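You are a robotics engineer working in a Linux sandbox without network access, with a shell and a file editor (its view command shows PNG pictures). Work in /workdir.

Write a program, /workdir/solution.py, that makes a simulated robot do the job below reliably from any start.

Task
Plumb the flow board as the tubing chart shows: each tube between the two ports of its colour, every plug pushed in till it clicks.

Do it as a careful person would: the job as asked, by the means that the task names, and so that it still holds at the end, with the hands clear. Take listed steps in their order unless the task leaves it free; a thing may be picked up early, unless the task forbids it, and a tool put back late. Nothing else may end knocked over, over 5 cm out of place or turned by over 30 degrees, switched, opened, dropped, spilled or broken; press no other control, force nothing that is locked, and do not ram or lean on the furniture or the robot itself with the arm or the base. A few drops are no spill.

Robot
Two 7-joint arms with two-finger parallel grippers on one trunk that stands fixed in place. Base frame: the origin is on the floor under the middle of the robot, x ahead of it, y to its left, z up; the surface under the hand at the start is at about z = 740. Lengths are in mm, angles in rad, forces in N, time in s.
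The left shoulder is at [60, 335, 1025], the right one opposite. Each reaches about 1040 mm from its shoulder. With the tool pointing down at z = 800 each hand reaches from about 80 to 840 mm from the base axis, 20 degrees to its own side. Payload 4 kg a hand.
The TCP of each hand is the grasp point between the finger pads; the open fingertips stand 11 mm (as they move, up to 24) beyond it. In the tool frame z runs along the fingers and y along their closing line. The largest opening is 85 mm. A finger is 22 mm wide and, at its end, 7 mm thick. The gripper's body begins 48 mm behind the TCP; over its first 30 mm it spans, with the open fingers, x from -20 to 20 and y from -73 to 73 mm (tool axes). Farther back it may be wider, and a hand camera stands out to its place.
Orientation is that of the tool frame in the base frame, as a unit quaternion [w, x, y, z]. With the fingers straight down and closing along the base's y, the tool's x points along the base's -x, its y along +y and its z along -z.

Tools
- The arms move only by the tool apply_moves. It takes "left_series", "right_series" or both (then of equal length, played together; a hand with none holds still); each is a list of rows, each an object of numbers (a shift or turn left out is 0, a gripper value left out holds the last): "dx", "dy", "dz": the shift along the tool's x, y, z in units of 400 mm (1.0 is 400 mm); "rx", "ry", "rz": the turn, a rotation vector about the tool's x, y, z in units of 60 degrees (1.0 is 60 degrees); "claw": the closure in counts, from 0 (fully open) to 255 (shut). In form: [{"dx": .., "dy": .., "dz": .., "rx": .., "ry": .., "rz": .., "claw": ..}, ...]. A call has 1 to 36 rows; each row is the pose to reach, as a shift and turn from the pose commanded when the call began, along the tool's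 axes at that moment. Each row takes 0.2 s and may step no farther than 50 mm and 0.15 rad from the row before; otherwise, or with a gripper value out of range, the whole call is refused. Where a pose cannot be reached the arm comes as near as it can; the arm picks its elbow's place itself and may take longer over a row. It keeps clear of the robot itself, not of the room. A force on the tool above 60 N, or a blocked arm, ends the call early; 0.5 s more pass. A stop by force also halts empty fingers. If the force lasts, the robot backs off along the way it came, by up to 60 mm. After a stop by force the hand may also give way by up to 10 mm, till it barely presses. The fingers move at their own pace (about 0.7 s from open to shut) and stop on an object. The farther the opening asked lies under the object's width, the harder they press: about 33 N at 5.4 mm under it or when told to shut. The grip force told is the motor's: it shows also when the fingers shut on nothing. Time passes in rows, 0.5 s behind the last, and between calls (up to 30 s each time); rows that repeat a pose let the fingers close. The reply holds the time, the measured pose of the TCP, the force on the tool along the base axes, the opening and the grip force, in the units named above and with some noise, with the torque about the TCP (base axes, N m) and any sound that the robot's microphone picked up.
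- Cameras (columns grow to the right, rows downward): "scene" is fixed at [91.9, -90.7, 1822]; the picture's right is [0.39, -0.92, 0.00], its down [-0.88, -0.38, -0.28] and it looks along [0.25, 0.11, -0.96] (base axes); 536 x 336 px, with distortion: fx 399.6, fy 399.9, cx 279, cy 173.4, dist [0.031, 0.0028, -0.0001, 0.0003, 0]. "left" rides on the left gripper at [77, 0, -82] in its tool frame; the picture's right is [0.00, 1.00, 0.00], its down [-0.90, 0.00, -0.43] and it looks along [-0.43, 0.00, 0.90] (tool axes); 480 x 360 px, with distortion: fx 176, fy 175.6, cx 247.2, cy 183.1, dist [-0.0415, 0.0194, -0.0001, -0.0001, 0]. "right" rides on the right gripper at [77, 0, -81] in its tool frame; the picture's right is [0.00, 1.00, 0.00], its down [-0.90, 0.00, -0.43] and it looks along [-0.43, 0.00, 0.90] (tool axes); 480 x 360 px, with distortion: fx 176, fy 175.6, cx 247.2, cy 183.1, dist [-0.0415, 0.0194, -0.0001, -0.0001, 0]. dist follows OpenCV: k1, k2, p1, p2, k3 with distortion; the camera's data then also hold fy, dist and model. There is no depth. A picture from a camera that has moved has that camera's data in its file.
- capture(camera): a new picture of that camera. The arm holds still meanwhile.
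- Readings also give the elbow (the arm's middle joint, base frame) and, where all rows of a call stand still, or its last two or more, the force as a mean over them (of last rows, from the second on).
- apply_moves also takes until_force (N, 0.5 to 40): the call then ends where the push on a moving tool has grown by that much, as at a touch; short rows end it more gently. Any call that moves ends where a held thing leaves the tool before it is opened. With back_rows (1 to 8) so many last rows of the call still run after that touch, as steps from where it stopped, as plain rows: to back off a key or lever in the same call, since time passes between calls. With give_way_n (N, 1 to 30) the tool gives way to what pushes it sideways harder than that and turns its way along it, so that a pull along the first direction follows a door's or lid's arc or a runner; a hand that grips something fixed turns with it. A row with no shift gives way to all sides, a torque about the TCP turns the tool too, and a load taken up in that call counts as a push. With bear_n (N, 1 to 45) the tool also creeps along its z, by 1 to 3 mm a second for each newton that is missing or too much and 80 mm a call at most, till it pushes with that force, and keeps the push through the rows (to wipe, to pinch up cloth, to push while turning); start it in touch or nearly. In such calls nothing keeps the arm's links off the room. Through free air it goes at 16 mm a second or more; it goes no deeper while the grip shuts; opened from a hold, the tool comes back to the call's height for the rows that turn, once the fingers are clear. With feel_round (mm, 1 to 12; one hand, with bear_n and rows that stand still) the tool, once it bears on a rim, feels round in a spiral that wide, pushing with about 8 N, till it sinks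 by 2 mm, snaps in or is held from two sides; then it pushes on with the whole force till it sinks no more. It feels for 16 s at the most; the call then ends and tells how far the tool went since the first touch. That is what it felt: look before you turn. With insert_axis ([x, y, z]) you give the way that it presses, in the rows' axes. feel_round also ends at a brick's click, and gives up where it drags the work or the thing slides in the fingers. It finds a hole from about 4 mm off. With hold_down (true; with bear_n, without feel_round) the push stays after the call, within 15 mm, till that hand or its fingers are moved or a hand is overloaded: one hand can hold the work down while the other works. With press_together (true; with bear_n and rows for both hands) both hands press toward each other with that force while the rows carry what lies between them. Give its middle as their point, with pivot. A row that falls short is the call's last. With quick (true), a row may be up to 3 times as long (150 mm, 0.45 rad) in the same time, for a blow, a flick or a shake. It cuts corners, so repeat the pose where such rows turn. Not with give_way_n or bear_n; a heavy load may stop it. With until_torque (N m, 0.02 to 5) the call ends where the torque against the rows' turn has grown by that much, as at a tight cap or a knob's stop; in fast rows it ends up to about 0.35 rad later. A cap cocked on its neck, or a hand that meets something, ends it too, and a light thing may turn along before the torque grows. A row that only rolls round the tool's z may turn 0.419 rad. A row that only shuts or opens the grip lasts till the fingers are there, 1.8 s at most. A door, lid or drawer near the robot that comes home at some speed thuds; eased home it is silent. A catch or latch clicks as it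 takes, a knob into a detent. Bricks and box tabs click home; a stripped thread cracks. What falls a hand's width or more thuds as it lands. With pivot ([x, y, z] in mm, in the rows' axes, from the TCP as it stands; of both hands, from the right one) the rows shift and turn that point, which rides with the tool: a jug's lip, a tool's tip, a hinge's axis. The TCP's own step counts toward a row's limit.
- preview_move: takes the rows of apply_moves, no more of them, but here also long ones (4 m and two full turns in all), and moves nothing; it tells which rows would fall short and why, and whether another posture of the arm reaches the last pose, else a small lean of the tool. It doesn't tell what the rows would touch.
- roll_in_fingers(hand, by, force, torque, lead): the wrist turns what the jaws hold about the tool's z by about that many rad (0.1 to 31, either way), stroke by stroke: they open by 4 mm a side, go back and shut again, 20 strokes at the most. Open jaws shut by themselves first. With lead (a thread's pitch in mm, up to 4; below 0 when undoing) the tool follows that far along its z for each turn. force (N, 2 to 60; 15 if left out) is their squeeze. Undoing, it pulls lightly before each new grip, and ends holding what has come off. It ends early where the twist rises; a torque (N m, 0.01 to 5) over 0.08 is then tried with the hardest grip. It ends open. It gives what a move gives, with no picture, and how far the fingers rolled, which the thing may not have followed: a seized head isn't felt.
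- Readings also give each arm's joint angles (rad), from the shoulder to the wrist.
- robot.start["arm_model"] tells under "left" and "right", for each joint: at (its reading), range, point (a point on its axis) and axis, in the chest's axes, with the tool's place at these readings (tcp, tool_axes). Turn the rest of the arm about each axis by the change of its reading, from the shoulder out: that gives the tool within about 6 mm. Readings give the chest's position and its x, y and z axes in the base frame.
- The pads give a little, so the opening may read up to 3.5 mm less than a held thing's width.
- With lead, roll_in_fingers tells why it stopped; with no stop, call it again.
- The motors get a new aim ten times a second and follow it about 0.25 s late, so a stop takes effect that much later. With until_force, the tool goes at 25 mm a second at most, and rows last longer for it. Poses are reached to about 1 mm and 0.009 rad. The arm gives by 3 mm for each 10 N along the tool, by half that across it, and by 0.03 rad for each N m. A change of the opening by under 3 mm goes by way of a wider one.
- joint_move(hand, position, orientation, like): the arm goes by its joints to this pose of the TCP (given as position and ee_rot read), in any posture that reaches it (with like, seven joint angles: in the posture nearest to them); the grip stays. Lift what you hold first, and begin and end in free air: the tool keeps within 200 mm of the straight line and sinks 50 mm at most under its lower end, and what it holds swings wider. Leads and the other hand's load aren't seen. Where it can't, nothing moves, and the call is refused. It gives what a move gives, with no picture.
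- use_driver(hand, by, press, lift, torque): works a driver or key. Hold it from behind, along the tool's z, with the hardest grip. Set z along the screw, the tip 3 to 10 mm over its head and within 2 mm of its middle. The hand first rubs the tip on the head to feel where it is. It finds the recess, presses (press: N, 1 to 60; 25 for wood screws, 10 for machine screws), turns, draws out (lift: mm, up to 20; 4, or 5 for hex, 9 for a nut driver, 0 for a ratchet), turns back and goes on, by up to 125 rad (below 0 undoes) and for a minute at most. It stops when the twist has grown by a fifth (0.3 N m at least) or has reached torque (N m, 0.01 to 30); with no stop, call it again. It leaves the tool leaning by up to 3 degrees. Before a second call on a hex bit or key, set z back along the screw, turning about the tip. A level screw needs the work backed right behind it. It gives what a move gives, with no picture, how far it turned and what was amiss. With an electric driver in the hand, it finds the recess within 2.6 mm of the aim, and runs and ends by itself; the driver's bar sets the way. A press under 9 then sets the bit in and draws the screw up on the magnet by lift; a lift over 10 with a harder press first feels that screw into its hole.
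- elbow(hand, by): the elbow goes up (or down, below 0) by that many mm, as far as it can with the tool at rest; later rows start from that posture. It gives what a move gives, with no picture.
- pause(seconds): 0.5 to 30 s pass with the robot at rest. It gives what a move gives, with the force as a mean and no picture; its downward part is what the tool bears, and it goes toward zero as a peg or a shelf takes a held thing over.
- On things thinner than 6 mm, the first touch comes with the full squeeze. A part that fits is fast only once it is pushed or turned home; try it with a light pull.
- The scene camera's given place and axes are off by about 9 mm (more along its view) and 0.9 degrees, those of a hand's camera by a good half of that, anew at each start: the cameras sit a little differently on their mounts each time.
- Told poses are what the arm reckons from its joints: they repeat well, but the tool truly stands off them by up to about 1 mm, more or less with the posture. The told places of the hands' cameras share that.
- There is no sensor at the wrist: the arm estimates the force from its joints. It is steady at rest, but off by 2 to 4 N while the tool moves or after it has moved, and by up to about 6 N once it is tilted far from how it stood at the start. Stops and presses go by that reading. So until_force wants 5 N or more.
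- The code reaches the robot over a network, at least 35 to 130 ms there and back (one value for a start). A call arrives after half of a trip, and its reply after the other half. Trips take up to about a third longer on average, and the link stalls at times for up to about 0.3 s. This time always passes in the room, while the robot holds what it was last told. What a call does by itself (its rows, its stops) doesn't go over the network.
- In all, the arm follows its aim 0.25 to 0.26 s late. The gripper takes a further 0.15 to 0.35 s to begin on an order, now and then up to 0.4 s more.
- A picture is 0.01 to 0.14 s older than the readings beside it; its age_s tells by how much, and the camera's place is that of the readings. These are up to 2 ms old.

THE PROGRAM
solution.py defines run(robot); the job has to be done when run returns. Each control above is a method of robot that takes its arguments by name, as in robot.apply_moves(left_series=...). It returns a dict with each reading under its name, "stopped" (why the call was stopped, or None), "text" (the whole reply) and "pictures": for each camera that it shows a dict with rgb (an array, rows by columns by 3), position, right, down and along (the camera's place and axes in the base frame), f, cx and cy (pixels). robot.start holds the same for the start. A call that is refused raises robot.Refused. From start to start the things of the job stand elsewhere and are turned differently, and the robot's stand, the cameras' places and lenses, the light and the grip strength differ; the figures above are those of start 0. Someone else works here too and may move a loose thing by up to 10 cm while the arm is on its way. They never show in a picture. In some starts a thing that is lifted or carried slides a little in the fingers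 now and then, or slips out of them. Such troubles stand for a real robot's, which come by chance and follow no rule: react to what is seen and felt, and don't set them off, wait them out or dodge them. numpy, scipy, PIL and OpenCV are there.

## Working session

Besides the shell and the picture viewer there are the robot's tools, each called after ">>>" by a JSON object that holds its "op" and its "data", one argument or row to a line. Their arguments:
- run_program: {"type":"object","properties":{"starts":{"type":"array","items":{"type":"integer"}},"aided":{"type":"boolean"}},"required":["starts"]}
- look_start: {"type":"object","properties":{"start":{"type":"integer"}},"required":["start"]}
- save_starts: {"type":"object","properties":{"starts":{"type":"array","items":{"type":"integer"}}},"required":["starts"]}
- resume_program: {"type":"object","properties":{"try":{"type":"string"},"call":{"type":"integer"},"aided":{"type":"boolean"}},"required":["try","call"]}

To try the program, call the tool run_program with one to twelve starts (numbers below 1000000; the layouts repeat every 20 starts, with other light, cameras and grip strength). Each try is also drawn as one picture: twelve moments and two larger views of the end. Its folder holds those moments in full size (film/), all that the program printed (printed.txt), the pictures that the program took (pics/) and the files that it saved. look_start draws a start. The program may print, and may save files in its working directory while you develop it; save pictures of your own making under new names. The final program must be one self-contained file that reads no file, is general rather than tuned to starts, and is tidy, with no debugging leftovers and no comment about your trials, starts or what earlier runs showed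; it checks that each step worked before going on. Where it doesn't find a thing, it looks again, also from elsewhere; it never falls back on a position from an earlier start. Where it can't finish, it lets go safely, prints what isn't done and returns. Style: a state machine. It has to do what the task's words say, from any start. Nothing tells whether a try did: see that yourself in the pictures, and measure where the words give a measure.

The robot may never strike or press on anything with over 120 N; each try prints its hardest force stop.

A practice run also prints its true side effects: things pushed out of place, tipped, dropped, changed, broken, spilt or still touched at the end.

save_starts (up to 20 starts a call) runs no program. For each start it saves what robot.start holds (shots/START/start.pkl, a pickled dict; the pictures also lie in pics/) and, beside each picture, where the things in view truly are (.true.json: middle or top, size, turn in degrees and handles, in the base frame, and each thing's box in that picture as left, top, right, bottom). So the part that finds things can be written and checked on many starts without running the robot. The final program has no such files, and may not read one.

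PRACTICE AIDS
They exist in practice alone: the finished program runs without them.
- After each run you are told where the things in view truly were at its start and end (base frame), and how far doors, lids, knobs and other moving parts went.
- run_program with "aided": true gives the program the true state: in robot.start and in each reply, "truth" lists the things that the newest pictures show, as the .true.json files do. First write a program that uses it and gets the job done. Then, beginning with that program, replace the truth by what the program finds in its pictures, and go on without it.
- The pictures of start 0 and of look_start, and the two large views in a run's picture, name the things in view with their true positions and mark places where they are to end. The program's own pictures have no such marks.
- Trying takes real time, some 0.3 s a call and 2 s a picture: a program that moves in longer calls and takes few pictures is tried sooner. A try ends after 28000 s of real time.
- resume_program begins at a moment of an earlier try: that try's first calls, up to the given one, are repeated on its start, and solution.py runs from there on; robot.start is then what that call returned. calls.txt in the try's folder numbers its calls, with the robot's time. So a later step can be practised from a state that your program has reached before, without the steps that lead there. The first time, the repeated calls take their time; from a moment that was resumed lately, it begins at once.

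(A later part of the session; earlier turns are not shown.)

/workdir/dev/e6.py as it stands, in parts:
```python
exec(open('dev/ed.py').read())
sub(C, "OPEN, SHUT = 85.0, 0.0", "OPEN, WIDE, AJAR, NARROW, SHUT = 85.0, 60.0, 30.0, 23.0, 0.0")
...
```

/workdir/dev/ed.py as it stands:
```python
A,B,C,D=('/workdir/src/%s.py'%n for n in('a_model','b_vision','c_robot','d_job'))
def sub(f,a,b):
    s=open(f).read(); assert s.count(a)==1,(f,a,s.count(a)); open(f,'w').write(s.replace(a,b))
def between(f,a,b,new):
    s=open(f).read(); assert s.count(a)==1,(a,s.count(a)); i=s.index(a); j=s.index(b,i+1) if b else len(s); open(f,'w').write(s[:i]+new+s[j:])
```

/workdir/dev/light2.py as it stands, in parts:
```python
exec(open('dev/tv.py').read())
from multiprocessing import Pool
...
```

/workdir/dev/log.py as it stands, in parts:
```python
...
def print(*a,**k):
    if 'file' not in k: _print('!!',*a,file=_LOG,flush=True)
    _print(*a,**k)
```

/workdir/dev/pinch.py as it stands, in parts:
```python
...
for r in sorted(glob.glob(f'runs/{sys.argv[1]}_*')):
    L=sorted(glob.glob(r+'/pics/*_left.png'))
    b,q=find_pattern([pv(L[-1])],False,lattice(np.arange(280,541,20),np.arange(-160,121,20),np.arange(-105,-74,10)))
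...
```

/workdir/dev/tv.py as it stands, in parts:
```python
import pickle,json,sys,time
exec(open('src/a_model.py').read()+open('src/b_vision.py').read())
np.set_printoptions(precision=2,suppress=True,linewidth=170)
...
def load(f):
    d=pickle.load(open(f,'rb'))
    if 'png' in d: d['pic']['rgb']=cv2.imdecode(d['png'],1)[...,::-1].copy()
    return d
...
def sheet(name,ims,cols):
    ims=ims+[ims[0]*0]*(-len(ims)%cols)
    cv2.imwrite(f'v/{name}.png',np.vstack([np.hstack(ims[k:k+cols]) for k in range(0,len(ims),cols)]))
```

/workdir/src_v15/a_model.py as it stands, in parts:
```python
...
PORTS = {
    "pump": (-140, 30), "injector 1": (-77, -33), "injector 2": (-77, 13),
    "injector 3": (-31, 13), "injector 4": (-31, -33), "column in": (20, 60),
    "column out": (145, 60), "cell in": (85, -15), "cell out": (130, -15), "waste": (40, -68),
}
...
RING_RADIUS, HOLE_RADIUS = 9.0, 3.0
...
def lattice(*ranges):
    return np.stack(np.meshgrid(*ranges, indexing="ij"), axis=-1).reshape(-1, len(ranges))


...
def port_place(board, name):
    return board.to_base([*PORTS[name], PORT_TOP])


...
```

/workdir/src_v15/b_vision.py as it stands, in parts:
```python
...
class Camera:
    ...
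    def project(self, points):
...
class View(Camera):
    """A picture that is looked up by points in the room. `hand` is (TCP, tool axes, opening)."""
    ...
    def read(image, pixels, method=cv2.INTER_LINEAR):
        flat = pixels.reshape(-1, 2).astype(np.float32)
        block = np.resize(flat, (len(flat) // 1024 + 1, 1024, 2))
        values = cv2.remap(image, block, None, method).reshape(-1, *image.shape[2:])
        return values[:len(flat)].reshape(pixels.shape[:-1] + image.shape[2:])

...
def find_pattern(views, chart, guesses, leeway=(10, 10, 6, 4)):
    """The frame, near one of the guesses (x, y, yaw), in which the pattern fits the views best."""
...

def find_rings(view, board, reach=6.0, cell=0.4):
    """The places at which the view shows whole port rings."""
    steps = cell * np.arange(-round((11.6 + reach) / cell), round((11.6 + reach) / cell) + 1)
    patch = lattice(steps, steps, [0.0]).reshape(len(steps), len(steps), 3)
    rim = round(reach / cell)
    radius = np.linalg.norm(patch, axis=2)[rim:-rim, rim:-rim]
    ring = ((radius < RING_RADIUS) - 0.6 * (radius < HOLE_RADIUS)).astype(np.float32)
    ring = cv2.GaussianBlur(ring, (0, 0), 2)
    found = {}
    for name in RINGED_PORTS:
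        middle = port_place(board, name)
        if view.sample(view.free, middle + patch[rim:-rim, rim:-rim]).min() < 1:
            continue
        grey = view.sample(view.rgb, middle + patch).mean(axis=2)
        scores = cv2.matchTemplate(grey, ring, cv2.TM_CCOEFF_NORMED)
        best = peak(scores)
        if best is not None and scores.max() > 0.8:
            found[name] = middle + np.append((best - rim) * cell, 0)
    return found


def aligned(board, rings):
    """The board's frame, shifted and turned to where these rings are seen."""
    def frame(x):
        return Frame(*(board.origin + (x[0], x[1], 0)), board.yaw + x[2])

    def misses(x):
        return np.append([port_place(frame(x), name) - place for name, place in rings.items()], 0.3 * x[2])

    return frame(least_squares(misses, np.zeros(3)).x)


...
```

>>> {"op": "run_program", "data": {
  "starts": [812,813,814,815,816,817,818,819,820,821]
}}

```text
start 812: the program ran to its end; ended at 634 s after 344 calls; force stops 0; side effects: none; picture: runs/071_start812/film.png
truly, at the start (base frame, mm): red tube middle [535.0, -188.0, 743.0]; red tube plug middle [437.0, -179.0, 747.0], turned 103.0 degrees; red tube plug middle [454.0, -243.0, 747.0], turned 103.0 degrees; yellow tube middle [579.0, -250.0, 743.0]; yellow tube plug middle [627.0, -100.0, 747.0], turned -21.0 degrees; yellow tube plug middle [532.0, -401.0, 747.0], turned 156.0 degrees; blue tube middle [637.0, -306.0, 745.0]; blue tube plug middle [550.0, -267.0, 747.0], turned 84.0 degrees; blue tube plug middle [541.0, -321.0, 748.0], turned 169.0 degrees; green tube middle [640.0, 383.0, 743.0]; green tube plug middle [572.0, 453.0, 747.0], turned 62.0 degrees; green tube plug middle [543.0, 394.0, 747.0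], turned 62.0 degrees; black tube middle [520.0, 263.0, 743.0]; black tube plug middle [448.0, 330.0, 747.0], turned 64.0 degrees; black tube plug middle [422.0, 269.0, 747.0], turned 65.0 degrees; flow board middle [479.0, 36.0, 762.0], turned -87.0 degrees
truly, at the end (base frame, mm): red tube middle [468.0, 167.0, 879.0]; red tube plug middle [502.0, 178.0, 795.0], turned 95.0 degrees; red tube plug middle [442.0, 112.0, 796.0], turned -64.0 degrees; yellow tube middle [463.0, 92.0, 817.0]; yellow tube plug middle [489.0, 114.0, 795.0], turned 77.0 degrees; yellow tube plug middle [491.0, 68.0, 795.0], turned -71.0 degrees; blue tube middle [464.0, 26.0, 800.0]; blue tube plug middle [540.0, 19.0, 796.0], turned -149.0 degrees; blue tube plug middle [445.0, 65.0, 796.0], turned 59.0 degrees; green tube middle [474.0, -121.0, 844.0]; green tube plug middle [546.0, -106.0, 795.0], turned -47.0 degrees; green tube plug middle [469.0, -50.0, 795.0], turned 69.0 degrees; black tube middle [412.0, -91.0, 852.0]; black tube plug middle [413.0, -7.0, 795.0], turned 72.0 degrees; black tube plug middle [471.0, -95.0, 795.0], turned -97.0 degrees; flow board middle [479.0, 36.0, 762.0], turned -87.0 degrees
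All tubes are plumbed as the chart shows.

start 813: the program ran to its end; ended at 610 s after 327 calls; force stops 0; side effects: none; picture: runs/071_start813/film.png
truly, at the start (base frame, mm): red tube middle [456.0, -226.0, 743.0]; red tube plug middle [360.0, -213.0, 747.0], turned 100.0 degrees; red tube plug middle [373.0, -277.0, 747.0], turned 100.0 degrees; yellow tube middle [531.0, -251.0, 743.0]; yellow tube plug middle [516.0, -94.0, 747.0], turned 2.0 degrees; yellow tube plug middle [545.0, -408.0, 747.0], turned -178.0 degrees; blue tube middle [387.0, -399.0, 743.0]; blue tube plug middle [294.0, -369.0, 747.0], turned 90.0 degrees; blue tube plug middle [296.0, -435.0, 747.0], turned 90.0 degrees; green tube middle [388.0, 348.0, 742.0]; green tube plug middle [302.0, 390.0, 747.0], turned 80.0 degrees; green tube plug middle [292.0, 324.0, 747.0], turned 80.0 degrees; black tube middle [517.0, 313.0, 743.0]; black tube plug middle [420.0, 302.0, 747.0], turned 114.0 degrees; black tube plug middle [449.0, 243.0, 747.0], turned 114.0 degrees; tubing chart middle [690.0, -28.0, 873.0], turned -90.0 degrees
truly, at the end (base frame, mm): red tube middle [399.0, 104.0, 879.0]; red tube plug middle [418.0, 132.0, 795.0], turned 84.0 degrees; red tube plug middle [352.0, 73.0, 795.0], turned -69.0 degrees; yellow tube middle [373.0, 34.0, 818.0]; yellow tube plug middle [398.0, 70.0, 795.0], turned 80.0 degrees; yellow tube plug middle [396.0, 24.0, 795.0], turned -68.0 degrees; blue tube middle [424.0, 37.0, 805.0]; blue tube plug middle [350.0, 26.0, 795.0], turned 93.0 degrees; blue tube plug middle [440.0, -29.0, 795.0], turned -71.0 degrees; green tube middle [361.0, -164.0, 839.0]; green tube plug middle [434.0, -154.0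, 795.0], turned -44.0 degrees; green tube plug middle [362.0, -90.0, 795.0], turned 71.0 degrees; black tube middle [288.0, -119.0, 831.0]; black tube plug middle [360.0, -135.0, 795.0], turned -53.0 degrees; black tube plug middle [311.0, -43.0, 795.0], turned 69.0 degrees; flow board middle [381.0, -6.0, 762.0], turned -93.0 degrees
All tubes are plumbed as the chart shows.

start 814: the program ran to its end; ended at 592 s after 322 calls; force stops 0; side effects: none; picture: runs/071_start814/film.png
truly, at the start (base frame, mm): red tube middle [329.0, -314.0, 742.0]; red tube plug middle [243.0, -271.0, 747.0], turned 83.0 degrees; red tube plug middle [235.0, -336.0, 747.0], turned 83.0 degrees; yellow tube middle [498.0, -268.0, 743.0]; yellow tube plug middle [491.0, -110.0, 747.0], turned -3.0 degrees; yellow tube plug middle [504.0, -426.0, 747.0], turned -89.0 degrees; blue tube middle [491.0, -329.0, 744.0]; blue tube plug middle [397.0, -304.0, 747.0], turned -92.0 degrees; blue tube plug middle [402.0, -370.0, 747.0], turned -72.0 degrees; green tube middle [425.0, 362.0, 743.0]; green tube plug middle [328.0, 365.0, 747.0], turned 106.0 degrees; green tube plug middle [348.0, 302.0, 747.0], turned 106.0 degrees; black tube middle [400.0, 224.0, 743.0]; black tube plug middle [306.0, 249.0, 747.0], turned 93.0 degrees; black tube plug middle [311.0, 183.0, 747.0], turned 93.0 degrees; tubing chart middle [646.0, -66.0, 873.0], turned -92.0 degrees
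truly, at the end (base frame, mm): red tube middle [364.0, 70.0, 879.0]; red tube plug middle [393.0, 78.0, 795.0], turned 92.0 degrees; red tube plug middle [329.0, 16.0, 795.0], turned -72.0 degrees; yellow tube middle [340.0, -43.0, 825.0]; yellow tube plug middle [375.0, 14.0, 795.0], turned 90.0 degrees; yellow tube plug middle [375.0, -32.0, 795.0], turned -119.0 degrees; blue tube middle [399.0, -22.0, 800.0]; blue tube plug middle [328.0, -31.0, 795.0], turned 81.0 degrees; blue tube plug middle [420.0, -84.0, 795.0], turned -71.0 degrees; green tube middle [370.0, -212.0, 870.0]; green tube plug middle [343.0, -147.0, 795.0], turned 71.0 degrees; green tube plug middle [417.0, -209.0, 795.0], turned -94.0 degrees; black tube middle [307.0, -169.0, 876.0]; black tube plug middle [291.0, -101.0, 795.0], turned 69.0 degrees; black tube plug middle [342.0, -192.0, 795.0], turned -93.0 degrees; flow board middle [360.0, -62.0, 762.0], turned -91.0 degrees
All tubes are plumbed as the chart shows.

start 815: the program ran to its end; ended at 616 s after 341 calls; force stops 0; side effects: none; picture: runs/071_start815/film.png
truly, at the start (base frame, mm): red tube middle [397.0, -241.0, 743.0]; red tube plug middle [317.0, -185.0, 747.0], turned 73.0 degrees; red tube plug middle [300.0, -248.0, 747.0], turned 73.0 degrees; yellow tube middle [477.0, -224.0, 743.0]; yellow tube plug middle [469.0, -67.0, 747.0], turned 0.0 degrees; yellow tube plug middle [486.0, -382.0, 747.0], turned 180.0 degrees; blue tube middle [339.0, -398.0, 743.0]; blue tube plug middle [271.0, -328.0, 747.0], turned 62.0 degrees; blue tube plug middle [242.0, -387.0, 747.0], turned 62.0 degrees; green tube middle [421.0, 352.0, 743.0]; green tube plug middle [361.0, 429.0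, 747.0], turned 56.0 degrees; green tube plug middle [326.0, 373.0, 747.0], turned 56.0 degrees; black tube middle [342.0, 295.0, 743.0]; black tube plug middle [253.0, 335.0, 747.0], turned 83.0 degrees; black tube plug middle [247.0, 270.0, 747.0], turned 83.0 degrees; tubing chart middle [674.0, 48.0, 873.0], turned -104.0 degrees
truly, at the end (base frame, mm): red tube middle [327.0, 178.0, 880.0]; red tube plug middle [359.0, 190.0, 795.0], turned 91.0 degrees; red tube plug middle [292.0, 131.0, 795.0], turned -71.0 degrees; yellow tube middle [290.0, 100.0, 810.0]; yellow tube plug middle [338.0, 127.0, 795.0], turned 63.0 degrees; yellow tube plug middle [335.0, 81.0, 795.0], turned -49.0 degrees; blue tube middle [300.0, 21.0, 848.0]; blue tube plug middle [380.0, 28.0, 795.0], turned -69.0 degrees; blue tube plug middle [290.0, 84.0, 795.0], turned 47.0 degrees; green tube middle [328.0, -96.0, 873.0]; green tube plug middle [301.0, -32.0, 795.0], turned 71.0 degrees; green tube plug middle [373.0, -97.0, 795.0], turned -95.0 degrees; black tube middle [264.0, -53.0, 877.0]; black tube plug middle [251.0, 16.0, 795.0], turned 70.0 degrees; black tube plug middle [299.0, -77.0, 795.0], turned -101.0 degrees; flow board middle [321.0, 52.0, 762.0], turned -93.0 degrees
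plug_in (yellow): the plug slipped from the right hand
All tubes are plumbed as the chart shows.

start 816: the program ran to its end; ended at 813 s after 428 calls; force stops 0; side effects: none; picture: runs/071_start816/film.png
truly, at the start (base frame, mm): red tube middle [517.0, -343.0, 743.0]; red tube plug middle [420.0, -350.0, 747.0], turned 111.0 degrees; red tube plug middle [446.0, -410.0, 747.0], turned 111.0 degrees; yellow tube middle [620.0, -378.0, 743.0]; yellow tube plug middle [593.0, -223.0, 747.0], turned 7.0 degrees; yellow tube plug middle [648.0, -534.0, 747.0], turned -173.0 degrees; blue tube middle [481.0, -487.0, 743.0]; blue tube plug middle [383.0, -482.0, 747.0], turned 105.0 degrees; blue tube plug middle [402.0, -546.0, 747.0], turned 105.0 degrees; green tube middle [508.0, 294.0, 743.0]; green tube plug middle [411.0, 284.0, 747.0], turned 113.0 degrees; green tube plug middle [439.0, 224.0, 747.0], turned 113.0 degrees; black tube middle [444.0, 95.0, 743.0]; black tube plug middle [387.0, 174.0, 747.0], turned 52.0 degrees; black tube plug middle [350.0, 120.0, 747.0], turned 57.0 degrees; flow board middle [455.0, -110.0, 763.0], turned -93.0 degrees
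truly, at the end (base frame, mm): red tube middle [496.0, -13.0, 810.0]; red tube plug middle [491.0, 28.0, 795.0], turned 84.0 degrees; red tube plug middle [425.0, -32.0, 795.0], turned -19.0 degrees; yellow tube middle [451.0, -62.0, 835.0]; yellow tube plug middle [472.0, -34.0, 796.0], turned 79.0 degrees; yellow tube plug middle [469.0, -80.0, 795.0], turned -69.0 degrees; blue tube middle [487.0, -65.0, 806.0]; blue tube plug middle [423.0, -78.0, 795.0], turned 117.0 degrees; blue tube plug middle [514.0, -133.0, 795.0], turned -71.0 degrees; green tube middle [467.0, -254.0, 875.0]; green tube plug middle [436.0, -195.0, 795.0], turned 72.0 degrees; green tube plug middle [509.0, -258.0, 796.0], turned -89.0 degrees; black tube middle [443.0, -179.0, 820.0]; black tube plug middle [385.0, -147.0, 795.0], turned 46.0 degrees; black tube plug middle [434.0, -239.0, 795.0], turned -121.0 degrees; flow board middle [455.0, -110.0, 762.0], turned -93.0 degrees
pick_up (black): the plug slipped from the left hand
plug_in (black): the plug didn't click in the port 'waste'
plug_in (black): the plug didn't click in the port 'waste'
All tubes are plumbed as the chart shows.

start 817: the program ran to its end; ended at 610 s after 330 calls; force stops 0; side effects: none; picture: runs/071_start817/film.png
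truly, at the start (base frame, mm): red tube middle [496.0, -171.0, 744.0]; red tube plug middle [398.0, -163.0, 747.0], turned 105.0 degrees; red tube plug middle [415.0, -227.0, 747.0], turned 105.0 degrees; yellow tube middle [517.0, -213.0, 743.0]; yellow tube plug middle [521.0, -55.0, 747.0], turned 81.0 degrees; yellow tube plug middle [513.0, -371.0, 747.0], turned 176.0 degrees; blue tube middle [398.0, -337.0, 743.0]; blue tube plug middle [301.0, -329.0, 747.0], turned 103.0 degrees; blue tube plug middle [318.0, -392.0, 747.0], turned 103.0 degrees; green tube middle [472.0, 435.0, 743.0]; green tube plug middle [375.0, 450.0, 747.0], turned 99.0 degrees; green tube plug middle [388.0, 385.0, 747.0], turned 99.0 degrees; black tube middle [529.0, 323.0, 743.0]; black tube plug middle [433.0, 343.0, 747.0], turned 96.0 degrees; black tube plug middle [442.0, 278.0, 747.0], turned 96.0 degrees; flow board middle [391.0, 50.0, 762.0], turned -88.0 degrees
truly, at the end (base frame, mm): red tube middle [383.0, 139.0, 880.0]; red tube plug middle [415.0, 191.0, 795.0], turned -150.0 degrees; red tube plug middle [354.0, 125.0, 796.0], turned 119.0 degrees; yellow tube middle [385.0, 101.0, 818.0]; yellow tube plug middle [400.0, 127.0, 795.0], turned 118.0 degrees; yellow tube plug middle [403.0, 81.0, 795.0], turned -114.0 degrees; blue tube middle [374.0, 14.0, 814.0]; blue tube plug middle [452.0, 32.0, 795.0], turned -70.0 degrees; blue tube plug middle [356.0, 79.0, 795.0], turned 50.0 degrees; green tube middle [384.0, -108.0, 843.0]; green tube plug middle [457.0, -93.0, 795.0], turned -52.0 degrees; green tube plug middle [379.0, -36.0, 795.0], turned 70.0 degrees; black tube middle [323.0, -77.0, 851.0]; black tube plug middle [324.0, 7.0, 795.0],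 turned 70.0 degrees; black tube plug middle [381.0, -81.0, 795.0], turned -94.0 degrees; tubing chart middle [709.0, -76.0, 873.0], turned -79.0 degrees
All tubes are plumbed as the chart shows.

start 818: the program ran to its end; ended at 588 s after 331 calls; force stops 0; side effects: none; picture: runs/071_start818/film.png
truly, at the start (base frame, mm): red tube middle [495.0, -244.0, 745.0]; red tube plug middle [399.0, -225.0, 747.0], turned 98.0 degrees; red tube plug middle [409.0, -291.0, 747.0], turned 100.0 degrees; yellow tube middle [523.0, -237.0, 743.0]; yellow tube plug middle [538.0, -80.0, 747.0], turned -8.0 degrees; yellow tube plug middle [507.0, -394.0, 747.0], turned -6.0 degrees; blue tube middle [454.0, -367.0, 742.0]; blue tube plug middle [362.0, -340.0, 747.0], turned 94.0 degrees; blue tube plug middle [368.0, -405.0, 747.0], turned 95.0 degrees; green tube middle [417.0, 403.0, 743.0]; green tube plug middle [323.0, 430.0, 747.0], turned 91.0 degrees; green tube plug middle [327.0, 364.0, 747.0], turned 91.0 degrees; black tube middle [484.0, 310.0, 743.0]; black tube plug middle [391.0, 280.0, 747.0], turned 125.0 degrees; black tube plug middle [431.0, 227.0, 747.0], turned 126.0 degrees; flow board middle [390.0, 3.0, 762.0], turned -92.0 degrees
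truly, at the end (base frame, mm): red tube middle [427.0, 93.0, 811.0]; red tube plug middle [424.0, 142.0, 795.0], turned 88.0 degrees; red tube plug middle [359.0, 81.0, 795.0], turned -23.0 degrees; yellow tube middle [383.0, 56.0, 827.0]; yellow tube plug middle [406.0, 80.0, 795.0], turned 84.0 degrees; yellow tube plug middle [404.0, 34.0, 795.0], turned -81.0 degrees; blue tube middle [432.0, 40.0, 805.0]; blue tube plug middle [358.0, 35.0, 795.0], turned 68.0 degrees; blue tube plug middle [450.0, -19.0, 795.0], turned -70.0 degrees; green tube middle [402.0, -142.0, 874.0]; green tube plug middle [373.0, -81.0, 795.0], turned 71.0 degrees; green tube plug middle [446.0, -144.0, 795.0], turned -90.0 degrees; black tube middle [351.0, -95.0, 879.0]; black tube plug middle [321.0, -35.0, 795.0], turned 72.0 degrees; black tube plug middle [371.0, -126.0, 795.0], turned -75.0 degrees; flow board middle [390.0, 3.0, 762.0], turned -92.0 degrees
All tubes are plumbed as the chart shows.

start 819: the program ran to its end; ended at 609 s after 336 calls; force stops 0; side effects: none; picture: runs/071_start819/film.png
truly, at the start (base frame, mm): red tube middle [458.0, -204.0, 743.0]; red tube plug middle [365.0, -174.0, 747.0], turned 90.0 degrees; red tube plug middle [367.0, -240.0, 747.0], turned 90.0 degrees; yellow tube middle [604.0, -213.0, 743.0]; yellow tube plug middle [585.0, -56.0, 747.0], turned 4.0 degrees; yellow tube plug middle [623.0, -370.0, 747.0], turned -177.0 degrees; blue tube middle [543.0, -341.0, 743.0]; blue tube plug middle [456.0, -296.0, 747.0], turned 80.0 degrees; blue tube plug middle [448.0, -361.0, 747.0], turned 80.0 degrees; green tube middle [562.0, 393.0, 743.0]; green tube plug middle [496.0, 465.0, 747.0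], turned 60.0 degrees; green tube plug middle [465.0, 407.0, 747.0], turned 60.0 degrees; black tube middle [450.0, 306.0, 743.0]; black tube plug middle [360.0, 344.0, 747.0], turned 85.0 degrees; black tube plug middle [357.0, 278.0, 747.0], turned 85.0 degrees; flow board middle [458.0, 51.0, 762.0], turned -89.0 degrees
truly, at the end (base frame, mm): red tube middle [480.0, 122.0, 878.0]; red tube plug middle [495.0, 153.0, 795.0], turned 95.0 degrees; red tube plug middle [431.0, 91.0, 795.0], turned -71.0 degrees; yellow tube middle [461.0, 35.0, 871.0]; yellow tube plug middle [476.0, 90.0, 798.0], turned 69.0 degrees; yellow tube plug middle [475.0, 45.0, 798.0], turned -73.0 degrees; blue tube middle [501.0, 58.0, 809.0]; blue tube plug middle [430.0, 45.0, 795.0], turned 90.0 degrees; blue tube plug middle [522.0, -8.0, 795.0], turned -73.0 degrees; green tube middle [448.0, -142.0, 853.0]; green tube plug middle [518.0, -133.0, 795.0], turned -51.0 degrees; green tube plug middle [445.0, -71.0, 796.0], turned 69.0 degrees; black tube middle [391.0, -106.0, 862.0]; black tube plug middle [393.0, -25.0, 796.0], turned 69.0 degrees; black tube plug middle [444.0, -116.0, 795.0], turned -96.0 degrees; flow board middle [462.0, 13.0, 762.0], turned -91.0 degrees
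The board has moved by up to 41 mm.
All tubes are plumbed as the chart shows.

start 820: the program ran to its end; ended at 152 s after 103 calls; force stops 0; side effects: none; picture: runs/071_start820/film.png
truly, at the start (base frame, mm): red tube middle [447.0, -254.0, 743.0]; red tube plug middle [359.0, -200.0, 747.0], turned 69.0 degrees; red tube plug middle [364.0, -244.0, 747.0], turned 137.0 degrees; yellow tube middle [515.0, -214.0, 743.0]; yellow tube plug middle [484.0, -60.0, 747.0], turned 8.0 degrees; yellow tube plug middle [546.0, -369.0, 747.0], turned -172.0 degrees; blue tube middle [442.0, -314.0, 743.0]; blue tube plug middle [345.0, -321.0, 747.0], turned 111.0 degrees; blue tube plug middle [369.0, -378.0, 747.0], turned 109.0 degrees; green tube middle [369.0, 415.0, 743.0]; green tube plug middle [282.0, 458.0, 747.0], turned 82.0 degrees; green tube plug middle [274.0, 392.0, 747.0], turned 82.0 degrees; black tube middle [392.0, 268.0, 743.0]; black tube plug middle [318.0, 332.0, 747.0], turned 67.0 degrees; black tube plug middle [294.0, 271.0, 747.0], turned 67.0 degrees; tubing chart middle [682.0, 28.0, 873.0], turned -102.0 degrees
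truly, at the end (base frame, mm): red tube middle [447.0, -254.0, 743.0]; red tube plug middle [359.0, -200.0, 747.0], turned 69.0 degrees; red tube plug middle [364.0, -244.0, 747.0], turned 137.0 degrees; yellow tube middle [515.0, -214.0, 743.0]; yellow tube plug middle [484.0, -60.0, 747.0], turned 8.0 degrees; yellow tube plug middle [546.0, -369.0, 747.0], turned -172.0 degrees; blue tube middle [442.0, -314.0, 743.0]; blue tube plug middle [345.0, -321.0, 747.0], turned 111.0 degrees; blue tube plug middle [369.0, -378.0, 747.0], turned 109.0 degrees; green tube middle [369.0, 415.0, 743.0]; green tube plug middle [282.0, 458.0, 747.0], turned 82.0 degrees; green tube plug middle [274.0, 392.0, 747.0], turned 82.0 degrees; black tube middle [392.0, 268.0, 743.0]; black tube plug middle [318.0, 332.0, 747.0], turned 67.0 degrees; black tube plug middle [294.0, 271.0, 747.0], turned 67.0 degrees; flow board middle [330.0, 41.0, 762.0], turned -90.0 degrees
calibrate (setting up): the right camera doesn't see the ports
calibrate (setting up): the right camera doesn't see the ports
calibrate (setting up): the right camera doesn't see the ports
Not plumbed: red, yellow, green, blue, black.

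start 821: the program ran to its end; ended at 659 s after 359 calls; force stops 0; side effects: none; picture: runs/071_start821/film.png
truly, at the start (base frame, mm): red tube middle [532.0, -277.0, 744.0]; red tube plug middle [441.0, -242.0, 747.0], turned -94.0 degrees; red tube plug middle [439.0, -306.0, 747.0], turned -75.0 degrees; yellow tube middle [577.0, -278.0, 744.0]; yellow tube plug middle [537.0, -125.0, 747.0], turned 15.0 degrees; yellow tube plug middle [610.0, -432.0, 747.0], turned -167.0 degrees; blue tube middle [392.0, -321.0, 742.0]; blue tube plug middle [291.0, -295.0, 747.0], turned 118.0 degrees; blue tube plug middle [328.0, -350.0, 747.0], turned 122.0 degrees; green tube middle [417.0, 403.0, 743.0]; green tube plug middle [324.0, 433.0, 747.0], turned 90.0 degrees; green tube plug middle [326.0, 367.0, 747.0], turned 90.0 degrees; black tube middle [505.0, 244.0, 743.0]; black tube plug middle [414.0, 280.0, 747.0], turned 86.0 degrees; black tube plug middle [413.0, 214.0, 747.0], turned 86.0 degrees; flow board middle [392.0, -3.0, 762.0], turned -89.0 degrees
truly, at the end (base frame, mm): red tube middle [406.0, 104.0, 878.0]; red tube plug middle [419.0, 137.0, 795.0], turned 90.0 degrees; red tube plug middle [357.0, 73.0, 795.0], turned -71.0 degrees; yellow tube middle [392.0, 4.0, 835.0]; yellow tube plug middle [404.0, 74.0, 795.0], turned 73.0 degrees; yellow tube plug middle [404.0, 28.0, 795.0], turned -76.0 degrees; blue tube middle [421.0, 27.0, 809.0]; blue tube plug middle [358.0, 26.0, 795.0], turned 23.0 degrees; blue tube plug middle [452.0, -22.0, 795.0], turned -69.0 degrees; green tube middle [407.0, -152.0, 871.0]; green tube plug middle [378.0, -89.0, 796.0], turned 71.0 degrees; green tube plug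 middle [454.0, -148.0, 795.0], turned -93.0 degrees; black tube middle [315.0, -112.0, 805.0]; black tube plug middle [379.0, -134.0, 795.0], turned -63.0 degrees; black tube plug middle [324.0, -45.0, 795.0], turned 159.0 degrees; flow board middle [392.0, -3.0, 762.0], turned -89.0 degrees
pick_up (yellow): the plug slipped from the right hand
All tubes are plumbed as the chart shows.
```

```bash
cd /workdir && cat >> dev/tv.py <<'E'
def pv(f,w=85):
    j=json.load(open(f[:-4]+'.json')); p={k:(np.array(v) if isinstance(v,list) else v) for k,v in j.items()}; p['rgb']=cv2.imread(f)[...,::-1].copy(); p.setdefault('f',p.get('fx'))
    T=np.column_stack([p['right'],p['down'],p['along']])@np.array([[0,1,0],[-.903,0,-.43],[-.43,0,.903]])
    return View(p,hand=None if 'scene' in f else (p['position']-T@[77,0,-82],T,w))
E
cat > /tmp/s.py <<'E'
exec(open('dev/tv.py').read())
src=open('src/b_vision.py').read()
exec(src[src.index('def find_rings'):src.index('def aligned')].replace('        if best is not None and','        SC[name]=(round(float(scores.max()),2),best is not None)\n        if best is not None and'))
ims=[]
for f in sorted(glob.glob('runs/071_start820/pics/*_right.png'))[2:8]:
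    v=pv(f); SC={}
    seen,q=find_pattern([v],False,[(330,41,-90)]); r=find_rings(v,seen)
    print(f[-13:],seen.origin,round(seen.yaw,1),round(q,2),len(r),[x for x in SC.values()])
    im=v.picture['rgb'][...,::-1].copy()
    for n in PORTS: cv2.circle(im,tuple(np.rint(v.project(port_place(seen,n))).astype(int).tolist()),1,(0,255,0) if n in r else (0,0,255),-1)
    ims.append(im)
sheet('a',ims,3)
E
python /tmp/s.py
```

```text
028_right.png [337.86  43.59 743.9 ] -90.4 0.83 1 [(0.71, True), (0.75, True), (0.79, True), (0.74, True), (0.74, True), (0.08, False), (0.09, False), (0.85, True)]
030_right.png [329.28  49.33 738.31] -89.7 0.82 0 [(0.73, True), (0.79, True), (0.72, True), (0.74, True), (0.36, False), (0.54, True), (0.76, True)]
033_right.png [338.44  37.05 740.56] -90.7 0.83 4 [(0.78, True), (0.8, True), (0.82, True), (0.82, True), (0.85, True), (0.47, True), (0.28, True), (0.78, True)]
035_right.png [332.77  46.28 731.59] -92.1 0.72 0 [(0.77, True), (0.67, True), (0.7, True), (0.71, True), (0.67, False), (0.27, False), (0.07, False)]
037_right.png [332.06  31.01 737.8 ] -91.1 0.76 1 [(0.82, True), (0.73, True), (0.74, True), (0.71, True), (0.74, True), (0.13, False), (0.67, True)]
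040_right.png [333.38  36.08 739.26] -89.5 0.7 2 [(0.8, True), (0.76, True), (0.83, True), (0.1, True), (0.15, False), (0.66, True)]
```

View /workdir/v/a.png

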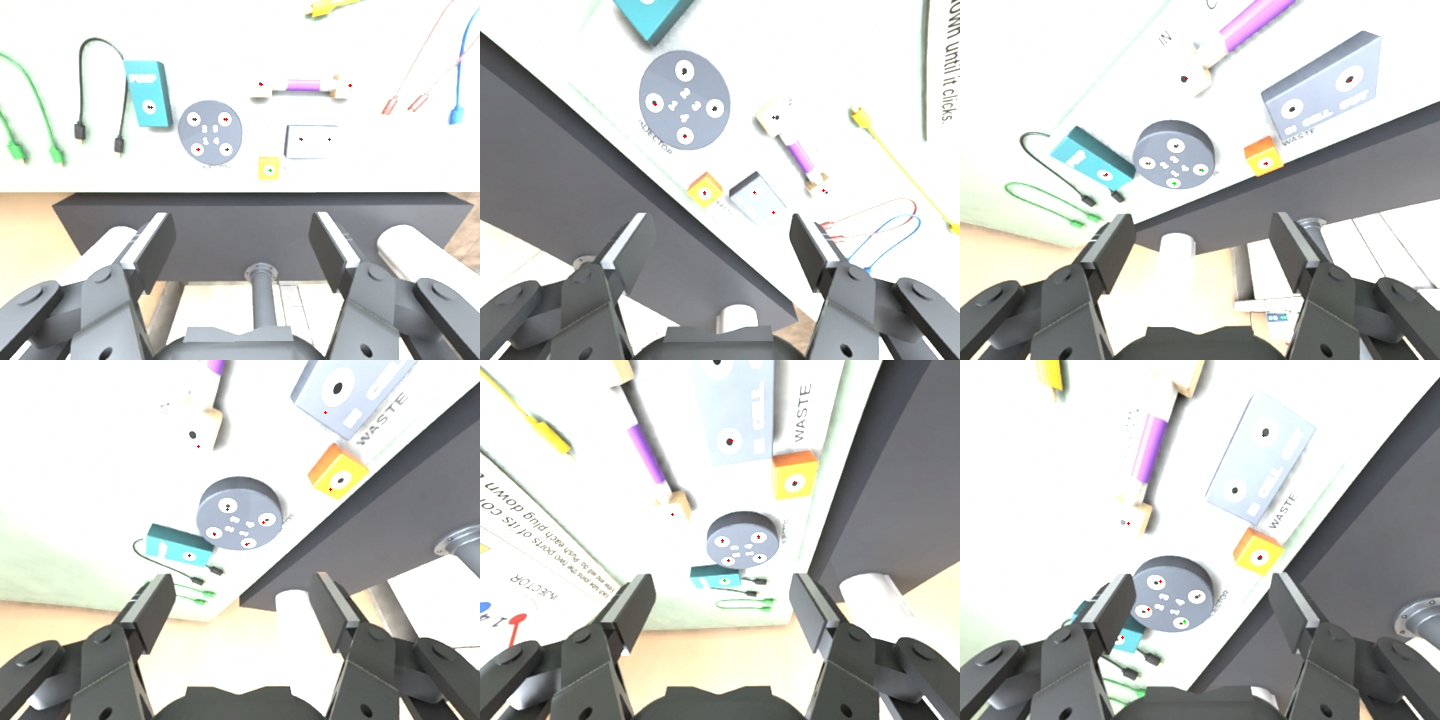

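```bash
cd /workdir && cat dev/log.py | head -50; cat mk.py; cat > /tmp/e.py <<'E'
exec(open('dev/ed.py').read())
sub(B,'''    ring = ((radius < RING_RADIUS) - 0.6 * (radius < HOLE_RADIUS)).astype(np.float32)
    ring = cv2.GaussianBlur(ring, (0, 0), 2)
''','''    # The more a picture is overexposed, the more the hole stands out and the less the ring does.
    rings = [cv2.GaussianBlur(np.float32((radius < RING_RADIUS) - depth * (radius < HOLE_RADIUS)), (0, 0), 2)
             for depth in (0.6, 1.7, 4.5)]
''')
sub(B,'''        scores = cv2.matchTemplate(grey, ring, cv2.TM_CCOEFF_NORMED)
''','''        scores = max((cv2.matchTemplate(grey, ring, cv2.TM_CCOEFF_NORMED) for ring in rings), key=np.max)
''')
E
python /tmp/e.py; python /tmp/s.py; python - <<'E'
import cv2,numpy as np,glob
for s in ('071_start820','070_start629','070_start622','063_start500'):
  for h in('left','right'):
    print(s,h,[(int(np.median(im)),int(100*np.mean(im.min(axis=2)>235))) for im in (cv2.imread(f) for f in sorted(glob.glob(f'/workdir/runs/{s}/pics/*_{h}.png'))[:9])])
out=[]
for r in glob.glob('/workdir/runs/0[3-7]*'):
  for h in('left','right'):
    fs=sorted(glob.glob(f'{r}/pics/*_{h}.png'))
    if len(fs)>20: out.append((int(100*np.mean(cv2.imread(fs[2]).min(axis=2)>235)),r[14:],h))
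print(len(out),sorted(out)[::-1][:12])
E
```

```text
# ---- dev logging
import pickle as _pk, time as _tm
_LOG=open('log.txt','w'); _T0=_tm.time(); _ST={}; _N=[0]; _CAPS={}
def say(*a):
    with np.printoptions(precision=2,suppress=True,linewidth=200): print('   #',*a,file=_LOG,flush=True)
_call=Rig.call
def _logged(self,control,**kw):
    if not _ST: _ST.update({k:v for k,v in self.robot.start.items() if k!='pictures'})
    _N[0]+=1
    try: rep=_call(self,control,**kw)
    except Setback as e:
        print(_N[0],'REFUSED',e,file=_LOG,flush=True); raise
    _ST.update({k:v for k,v in rep.items() if k!='pictures'})
    head='%d t%.1f r%.0f %s'%(_N[0],_ST['time'],_tm.time()-_T0,control.replace('apply_',''))
    if control=='capture':
        c=kw['camera']; pic=rep['pictures'][c]; h=[x for x in self.hands if x.name==c]
        name='c%03d_%s'%(_N[0],c)
        d=dict(pic={k:v for k,v in pic.items() if k!='rgb'},png=cv2.imencode('.png',pic['rgb'][...,::-1])[1],state={k:v for k,v in _ST.items() if k!='arm_model'})
        if h: d.update(mount=h[0].mount,gains=h[0].gains,board=h[0].board and (*h[0].board.origin,h[0].board.yaw),plug=h[0].plug and (h[0].plug.middle,h[0].plug.axis))
        j=_JOB[0]; d.update(colour=getattr(j,'colour',None),chart=j.chart and (*j.chart.origin,j.chart.yaw),step=_JOB[1])
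        _pk.dump(d,open(name+'.pkl','wb')); print(head,name,file=_LOG,flush=True)
    else:
        hs=[h for h in self.hands if h.name+'_series' in kw or kw.get('hand')==h.name]
        extra=[x for x in rep['text'].split('\n') if not x.startswith(('left_','right_','chest','time','left joints','right joints'))]
        opts={k:v for k,v in kw.items() if k in('until_force','bear_n','feel_round','seconds')}
        print(head,*['| %s %s h%.0f r%.0f l%.0f F%s w%.1f g%.0f q%s'%(h.name[0].upper(),h.position.tolist(),h.heading,h.roll,h.lean,np.round(_ST[h.name+'_force']).astype(int).tolist(),h.width,_ST[h.name+'_grasp_force'],np.round(_ST[h.name+'_joint angles'],1).tolist()) for h in hs],opts or '',extra or '',file=_LOG,flush=True)
    return rep
Rig.call=_logged
_JOB=[None,None]
def _snap(job):
    def fr(f): return f and (*f.origin,f.yaw)
    def enc(v):
        if isinstance(v,Frame): return ('F',fr(v))
        if isinstance(v,Plug): return ('P',(v.middle,v.axis,v.score))
        if isinstance(v,Hand): return ('H',v.name)
        if isinstance(v,State): return ('S',v.name)
        if isinstance(v,Counter): return ('C',[((k[0],k[1].name) if isinstance(k,tuple) else k,n) for k,n in v.items()])
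        if isinstance(v,list): return ('L',[enc(x) for x in v])
        return ('V',set(v) if isinstance(v,set) else v)
    return dict(heard=dict(job.rig.heard),job={k:enc(v) for k,v in vars(job).items() if k not in('rig','hands')},hands=[{k:enc(v) for k,v in vars(h).items()} for h in job.rig.hands])
def _restore(job,snap):
    def dec(e):
        t,v=e
        return Counter({(k[0],State[k[1]]) if isinstance(k,tuple) else k:n for k,n in v}) if t=='C' else State[v] if t=='S' else Frame(*v) if t=='F' else Plug(*v) if t=='P' else job.rig.hands[v=='right'] if t=='H' else [dec(x) for x in v] if t=='L' else v
    for k,e in snap['job'].items(): setattr(job,k,dec(e))
    job.rig.heard=Counter(snap.get('heard') or dict(snap=len(job.seated)))
    for h,d in zip(job.rig.hands,snap['hands']):
        for k,e in d.items(): setattr(h,k,dec(e))
"""mk.py final | dev [stop-expr] [run call]"""
import sys,re,pickle,base64
src=''.join(open(f'/workdir/src/{n}.py').read() for n in('a_model','b_vision','c_robot','d_job'))
if sys.argv[1]=='final':
    src=re.sub(r'(?m)^ *say\(.*\n','',src)
else:
    stop=sys.argv[2] if len(sys.argv)>2 else 'False'; res=None
    if len(sys.argv)>3: res=base64.b64encode(pickle.dumps(pickle.load(open(sys.argv[3]+'/snaps.pkl','rb'))[int(sys.argv[4])])).decode()
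    src+=open('/workdir/dev/log.py').read()+f'_RESUME={res!r}\n_STOP=lambda job,state: {stop}\n'
compile(src,'solution.py','exec'); open('/workdir/solution.py','w').write(src)
028_right.png [337.86  43.59 743.9 ] -90.4 0.83 6 [(0.88, True), (0.82, True), (0.87, True), (0.84, True), (0.8, True), (0.71, True), (0.52, True), (0.87, True)]
030_right.png [329.28  49.33 738.31] -89.7 0.82 5 [(0.88, True), (0.92, True), (0.88, True), (0.87, True), (0.71, True), (0.62, True), (0.89, True)]
033_right.png [338.44  37.05 740.56] -90.7 0.83 8 [(0.88, True), (0.81, True), (0.86, True), (0.9, True), (0.86, True), (0.91, True), (0.91, True), (0.92, True)]
035_right.png [332.77  46.28 731.59] -92.1 0.72 2 [(0.81, True), (0.74, True), (0.78, True), (0.83, True), (0.8, False), (0.27, False), (0.16, True)]
037_right.png [332.06  31.01 737.8 ] -91.1 0.76 5 [(0.82, True), (0.74, True), (0.74, True), (0.81, True), (0.82, True), (0.88, True), (0.88, True)]
040_right.png [333.38  36.08 739.26] -89.5 0.7 6 [(0.85, True), (0.87, True), (0.89, True), (0.87, True), (0.86, True), (0.9, True)]
071_start820 left [(100, 0), (105, 0), (123, 0), (122, 0), (125, 0), (135, 0), (124, 0), (127, 0), (112, 0)]
071_start820 right [(255, 66), (255, 67), (254, 54), (253, 51), (254, 51), (254, 50), (249, 45), (254, 52), (254, 64)]
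070_start629 left [(159, 6), (158, 6), (165, 8), (141, 4), (166, 11), (148, 14), (140, 9), (139, 7), (171, 9)]
070_start629 right [(118, 0), (119, 0), (95, 0), (91, 0), (105, 0), (95, 0), (82, 0), (105, 0), (113, 0)]
070_start622 left [(160, 6), (145, 3), (140, 3), (150, 2), (128, 9), (140, 11), (143, 13), (123, 3), (147, 9)]
070_start622 right [(136, 0), (128, 0), (113, 0), (106, 0), (103, 0), (108, 0), (111, 0), (108, 0), (142, 3)]
063_start500 left [(120, 0), (136, 4), (138, 2), (128, 1), (155, 3), (154, 2), (127, 1), (143, 1), (157, 7)]
063_start500 right [(178, 5), (169, 4), (134, 8), (142, 1), (133, 0), (121, 0), (111, 0), (144, 3), (151, 7)]
320 [(54, '071_start820', 'right'), (8, '070_start629', 'left'), (8, '063_start500', 'right'), (8, '059_start415', 'right'), (7, '044_start144', 'left'), (6, '059_start420', 'left'), (4, '070_start708', 'left'), (4, '070_start637', 'left'), (4, '035_start132', 'left'), (4, '033_start113', 'left'), (3, '071_start819', 'left'), (3, '070_start622', 'left')]
```

```bash
cd /workdir && cat > /tmp/s.py <<'E'
exec(open('dev/tv.py').read())
r='runs/071_start819'
fs=sorted(glob.glob(r+'/pics/*_left.png')+glob.glob(r+'/pics/*_right.png'))
ims=[]
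for f in fs[16:]:
    j=json.load(open(f[:-4]+'.json'))
    if 'left' in f and abs(j['position'][2]-1152)<6 and abs(j['right'][1])>.99:
        v=pv(f); b,q=find_pattern([v],False,lattice(np.arange(400,541,20),np.arange(-60,121,20),np.arange(-105,-74,10))); print(f[-12:],b.origin,round(b.yaw,1),round(q,2))
print([ (f[-13:-4],np.round(json.load(open(f[:-4]+'.json'))['position']).astype(int).tolist()) for f in fs if json.load(open(f[:-4]+'.json'))['position'][2]<900][-10:])
low=[f for f in fs if json.load(open(f[:-4]+'.json'))['position'][2]<872][-6:]
sheet('a',[cv2.putText(cv2.imread(f)[::-1,::-1].copy(),f[-13:],(4,16),0,0.5,(0,0,255)) for f in low],3)
E
python /tmp/s.py
```

```text
047_left.png [464.61  54.56 747.28] -88.8 0.78
114_left.png [465.51  56.59 751.04] -88.6 0.73
173_left.png [465.02  56.41 749.69] -88.5 0.71
232_left.png [465.32  56.22 751.18] -88.6 0.69
309_left.png [465.02  55.21 750.68] -89.0 0.64
375_left.png [468.74  14.83 745.12] -91.0 0.61
[('/098_left', [434, 130, 858]), ('142_right', [562, -207, 863]), ('/157_left', [487, 87, 858]), ('203_right', [562, -91, 858]), ('/217_left', [465, 194, 863]), ('280_right', [513, -36, 849]), ('/294_left', [510, 241, 861]), ('337_right', [468, 14, 858]), ('/356_left', [526, 304, 862]), ('/361_left', [537, 264, 862])]
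```

View /workdir/v/a.png

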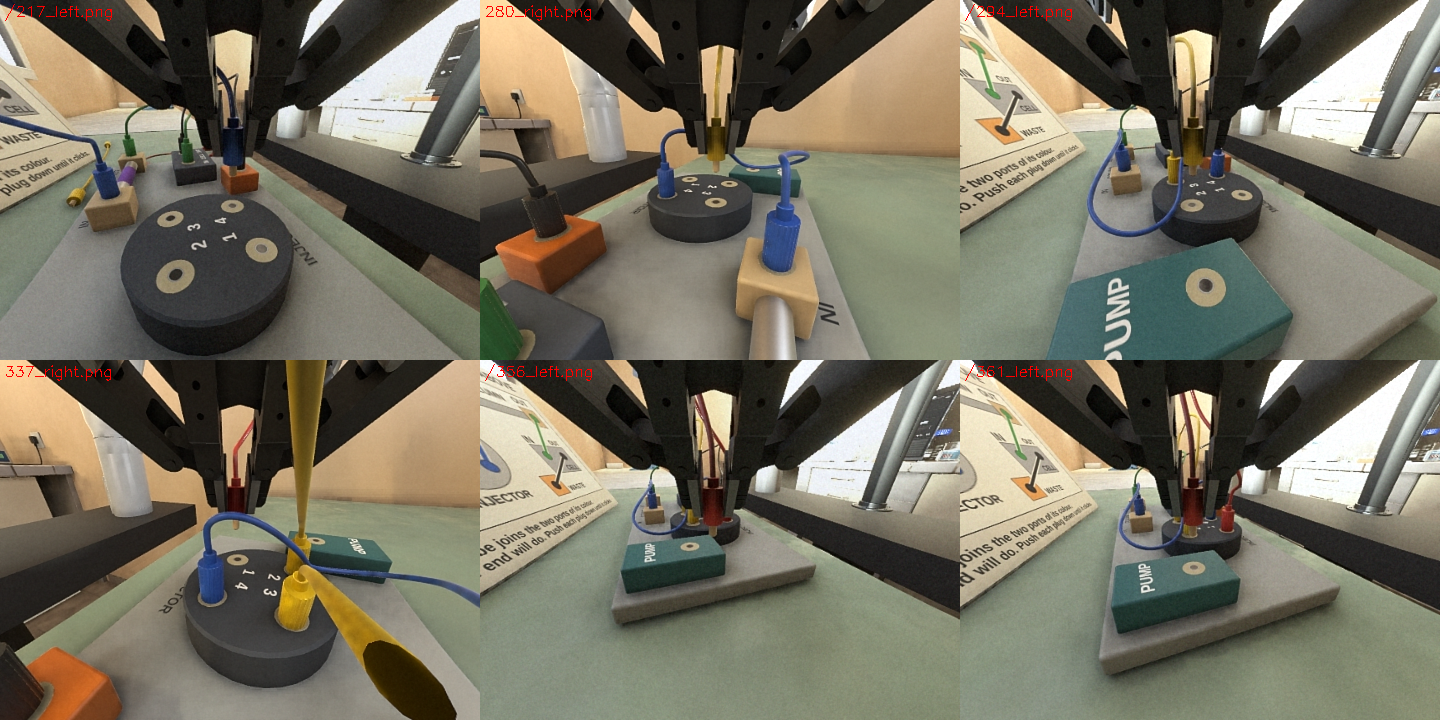

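```bash
cd /workdir && sed -n '50,90p' dev/log.py; sed -n '286,322p' runs/071_start819/calls.txt | tr '\n' ';'; echo; grep -n "def withdraw" -A22 src/d_job.py | cut -c1-130 | tail -8; grep -h "# snag" runs/0[4-7]*/log.txt | wc -l; grep -l "# snag" runs/0[4-7]*/log.txt; python mk.py dev "state is State.CHOOSE_TUBE"
```

```text
        for k,e in d.items(): setattr(h,k,dec(e))
_SNAPS={}
_step=Job.step
def _lstep(self,state):
    _JOB[:]=self,state.name
    if _RESUME and not _SNAPS:
        import base64
        snap=_pk.loads(base64.b64decode(_RESUME)); _restore(self,snap); state=State[snap['state']]; _N[0]=snap['n']; _JOB[1]=state.name
    _SNAPS[_N[0]]=dict(_snap(self),state=state.name,n=_N[0]); _pk.dump(_SNAPS,open('snaps.pkl','wb'))
    print('==',state.name,getattr(self,'colour',None),'after call',_N[0],file=_LOG,flush=True)
    if _STOP(self,state): return State.DONE
    return _step(self,state)
Job.step=_lstep
_print=print
def print(*a,**k):
    if 'file' not in k: _print('!!',*a,file=_LOG,flush=True)
    _print(*a,**k)
286 521.0 s apply_moves;287 521.0 s capture;288 524.9 s apply_moves;289 524.9 s capture;290 526.2 s apply_moves;291 527.4 s apply_moves;292 532.4 s apply_moves;293 537.3 s apply_moves;294 539.3 s apply_moves;295 539.3 s capture;296 541.1 s apply_moves;297 542.0 s apply_moves;298 543.0 s apply_moves;299 544.0 s apply_moves;300 544.9 s apply_moves;301 545.9 s apply_moves;302 546.8 s apply_moves;303 547.8 s apply_moves;304 548.5 s apply_moves;305 550.5 s apply_moves;306 551.6 s apply_moves;307 553.2 s apply_moves;308 554.1 s apply_moves;309 560.8 s apply_moves;310 562.7 s apply_moves;311 571.8 s apply_moves;312 576.2 s apply_moves;313 576.2 s capture;314 579.3 s apply_moves;315 579.6 s capture;316 583.1 s apply_moves;317 583.1 s capture;318 584.9 s apply_moves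;319 585.9 s apply_moves;320 586.8 s apply_moves;321 587.8 s apply_moves;322 588.7 s apply_moves;
144-            if rig.move(*({hand: goal} for goal in (*way, hand.eased(end))), step=30, touching=True, until_force=force):
145-                return
146-            say("snag", force, len(steps), hand.position - start[:3], rig.look(hand).focal)
147-        raise Setback(f"the {hand.name} hand is caught")
148-
149-    def overviews(self):
150-        """Both hands' views of the table, from one pair of places after the other."""
151-        self.park(*self.hands)
4
runs/058_start400/log.txt
runs/059_start415/log.txt
runs/061_start436/log.txt
```

>>> {"op": "run_program", "data": {
  "starts": [819],
  "aided": true
}}

```text
start 819: the program ran to its end; ended at 61 s after 35 calls; force stops 0; side effects: none; picture: runs/072_start819/film.png
truly, at the start (base frame, mm): red tube middle [458.0, -204.0, 743.0]; red tube plug middle [365.0, -174.0, 747.0], turned 90.0 degrees; red tube plug middle [367.0, -240.0, 747.0], turned 90.0 degrees; yellow tube middle [604.0, -213.0, 743.0]; yellow tube plug middle [585.0, -56.0, 747.0], turned 4.0 degrees; yellow tube plug middle [623.0, -370.0, 747.0], turned -177.0 degrees; blue tube middle [543.0, -341.0, 743.0]; blue tube plug middle [456.0, -296.0, 747.0], turned 80.0 degrees; blue tube plug middle [448.0, -361.0, 747.0], turned 80.0 degrees; green tube middle [562.0, 393.0, 743.0]; green tube plug middle [496.0, 465.0, 747.0], turned 60.0 degrees; green tube plug middle [465.0, 407.0, 747.0], turned 60.0 degrees; black tube middle [450.0, 306.0, 743.0]; black tube plug middle [360.0, 344.0, 747.0], turned 85.0 degrees; black tube plug middle [357.0, 278.0, 747.0], turned 85.0 degrees; flow board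 middle [458.0, 51.0, 762.0], turned -89.0 degrees
truly, at the end (base frame, mm): red tube middle [458.0, -204.0, 743.0]; red tube plug middle [365.0, -174.0, 747.0], turned 90.0 degrees; red tube plug middle [367.0, -240.0, 747.0], turned 90.0 degrees; yellow tube middle [604.0, -213.0, 743.0]; yellow tube plug middle [585.0, -56.0, 747.0], turned 4.0 degrees; yellow tube plug middle [623.0, -370.0, 747.0], turned -177.0 degrees; blue tube middle [543.0, -341.0, 743.0]; blue tube plug middle [456.0, -296.0, 747.0], turned 80.0 degrees; blue tube plug middle [448.0, -361.0, 747.0], turned 80.0 degrees; green tube middle [562.0, 393.0, 743.0]; green tube plug middle [496.0, 465.0, 747.0], turned 60.0 degrees; green tube plug middle [465.0, 407.0, 747.0], turned 60.0 degrees; black tube middle [450.0, 306.0, 743.0]; black tube plug middle [360.0, 344.0, 747.0], turned 85.0 degrees; black tube plug middle [357.0, 278.0, 747.0], turned 85.0 degrees; tubing chart middle [748.0, -77.0, 873.0], turned -101.0 degrees
```

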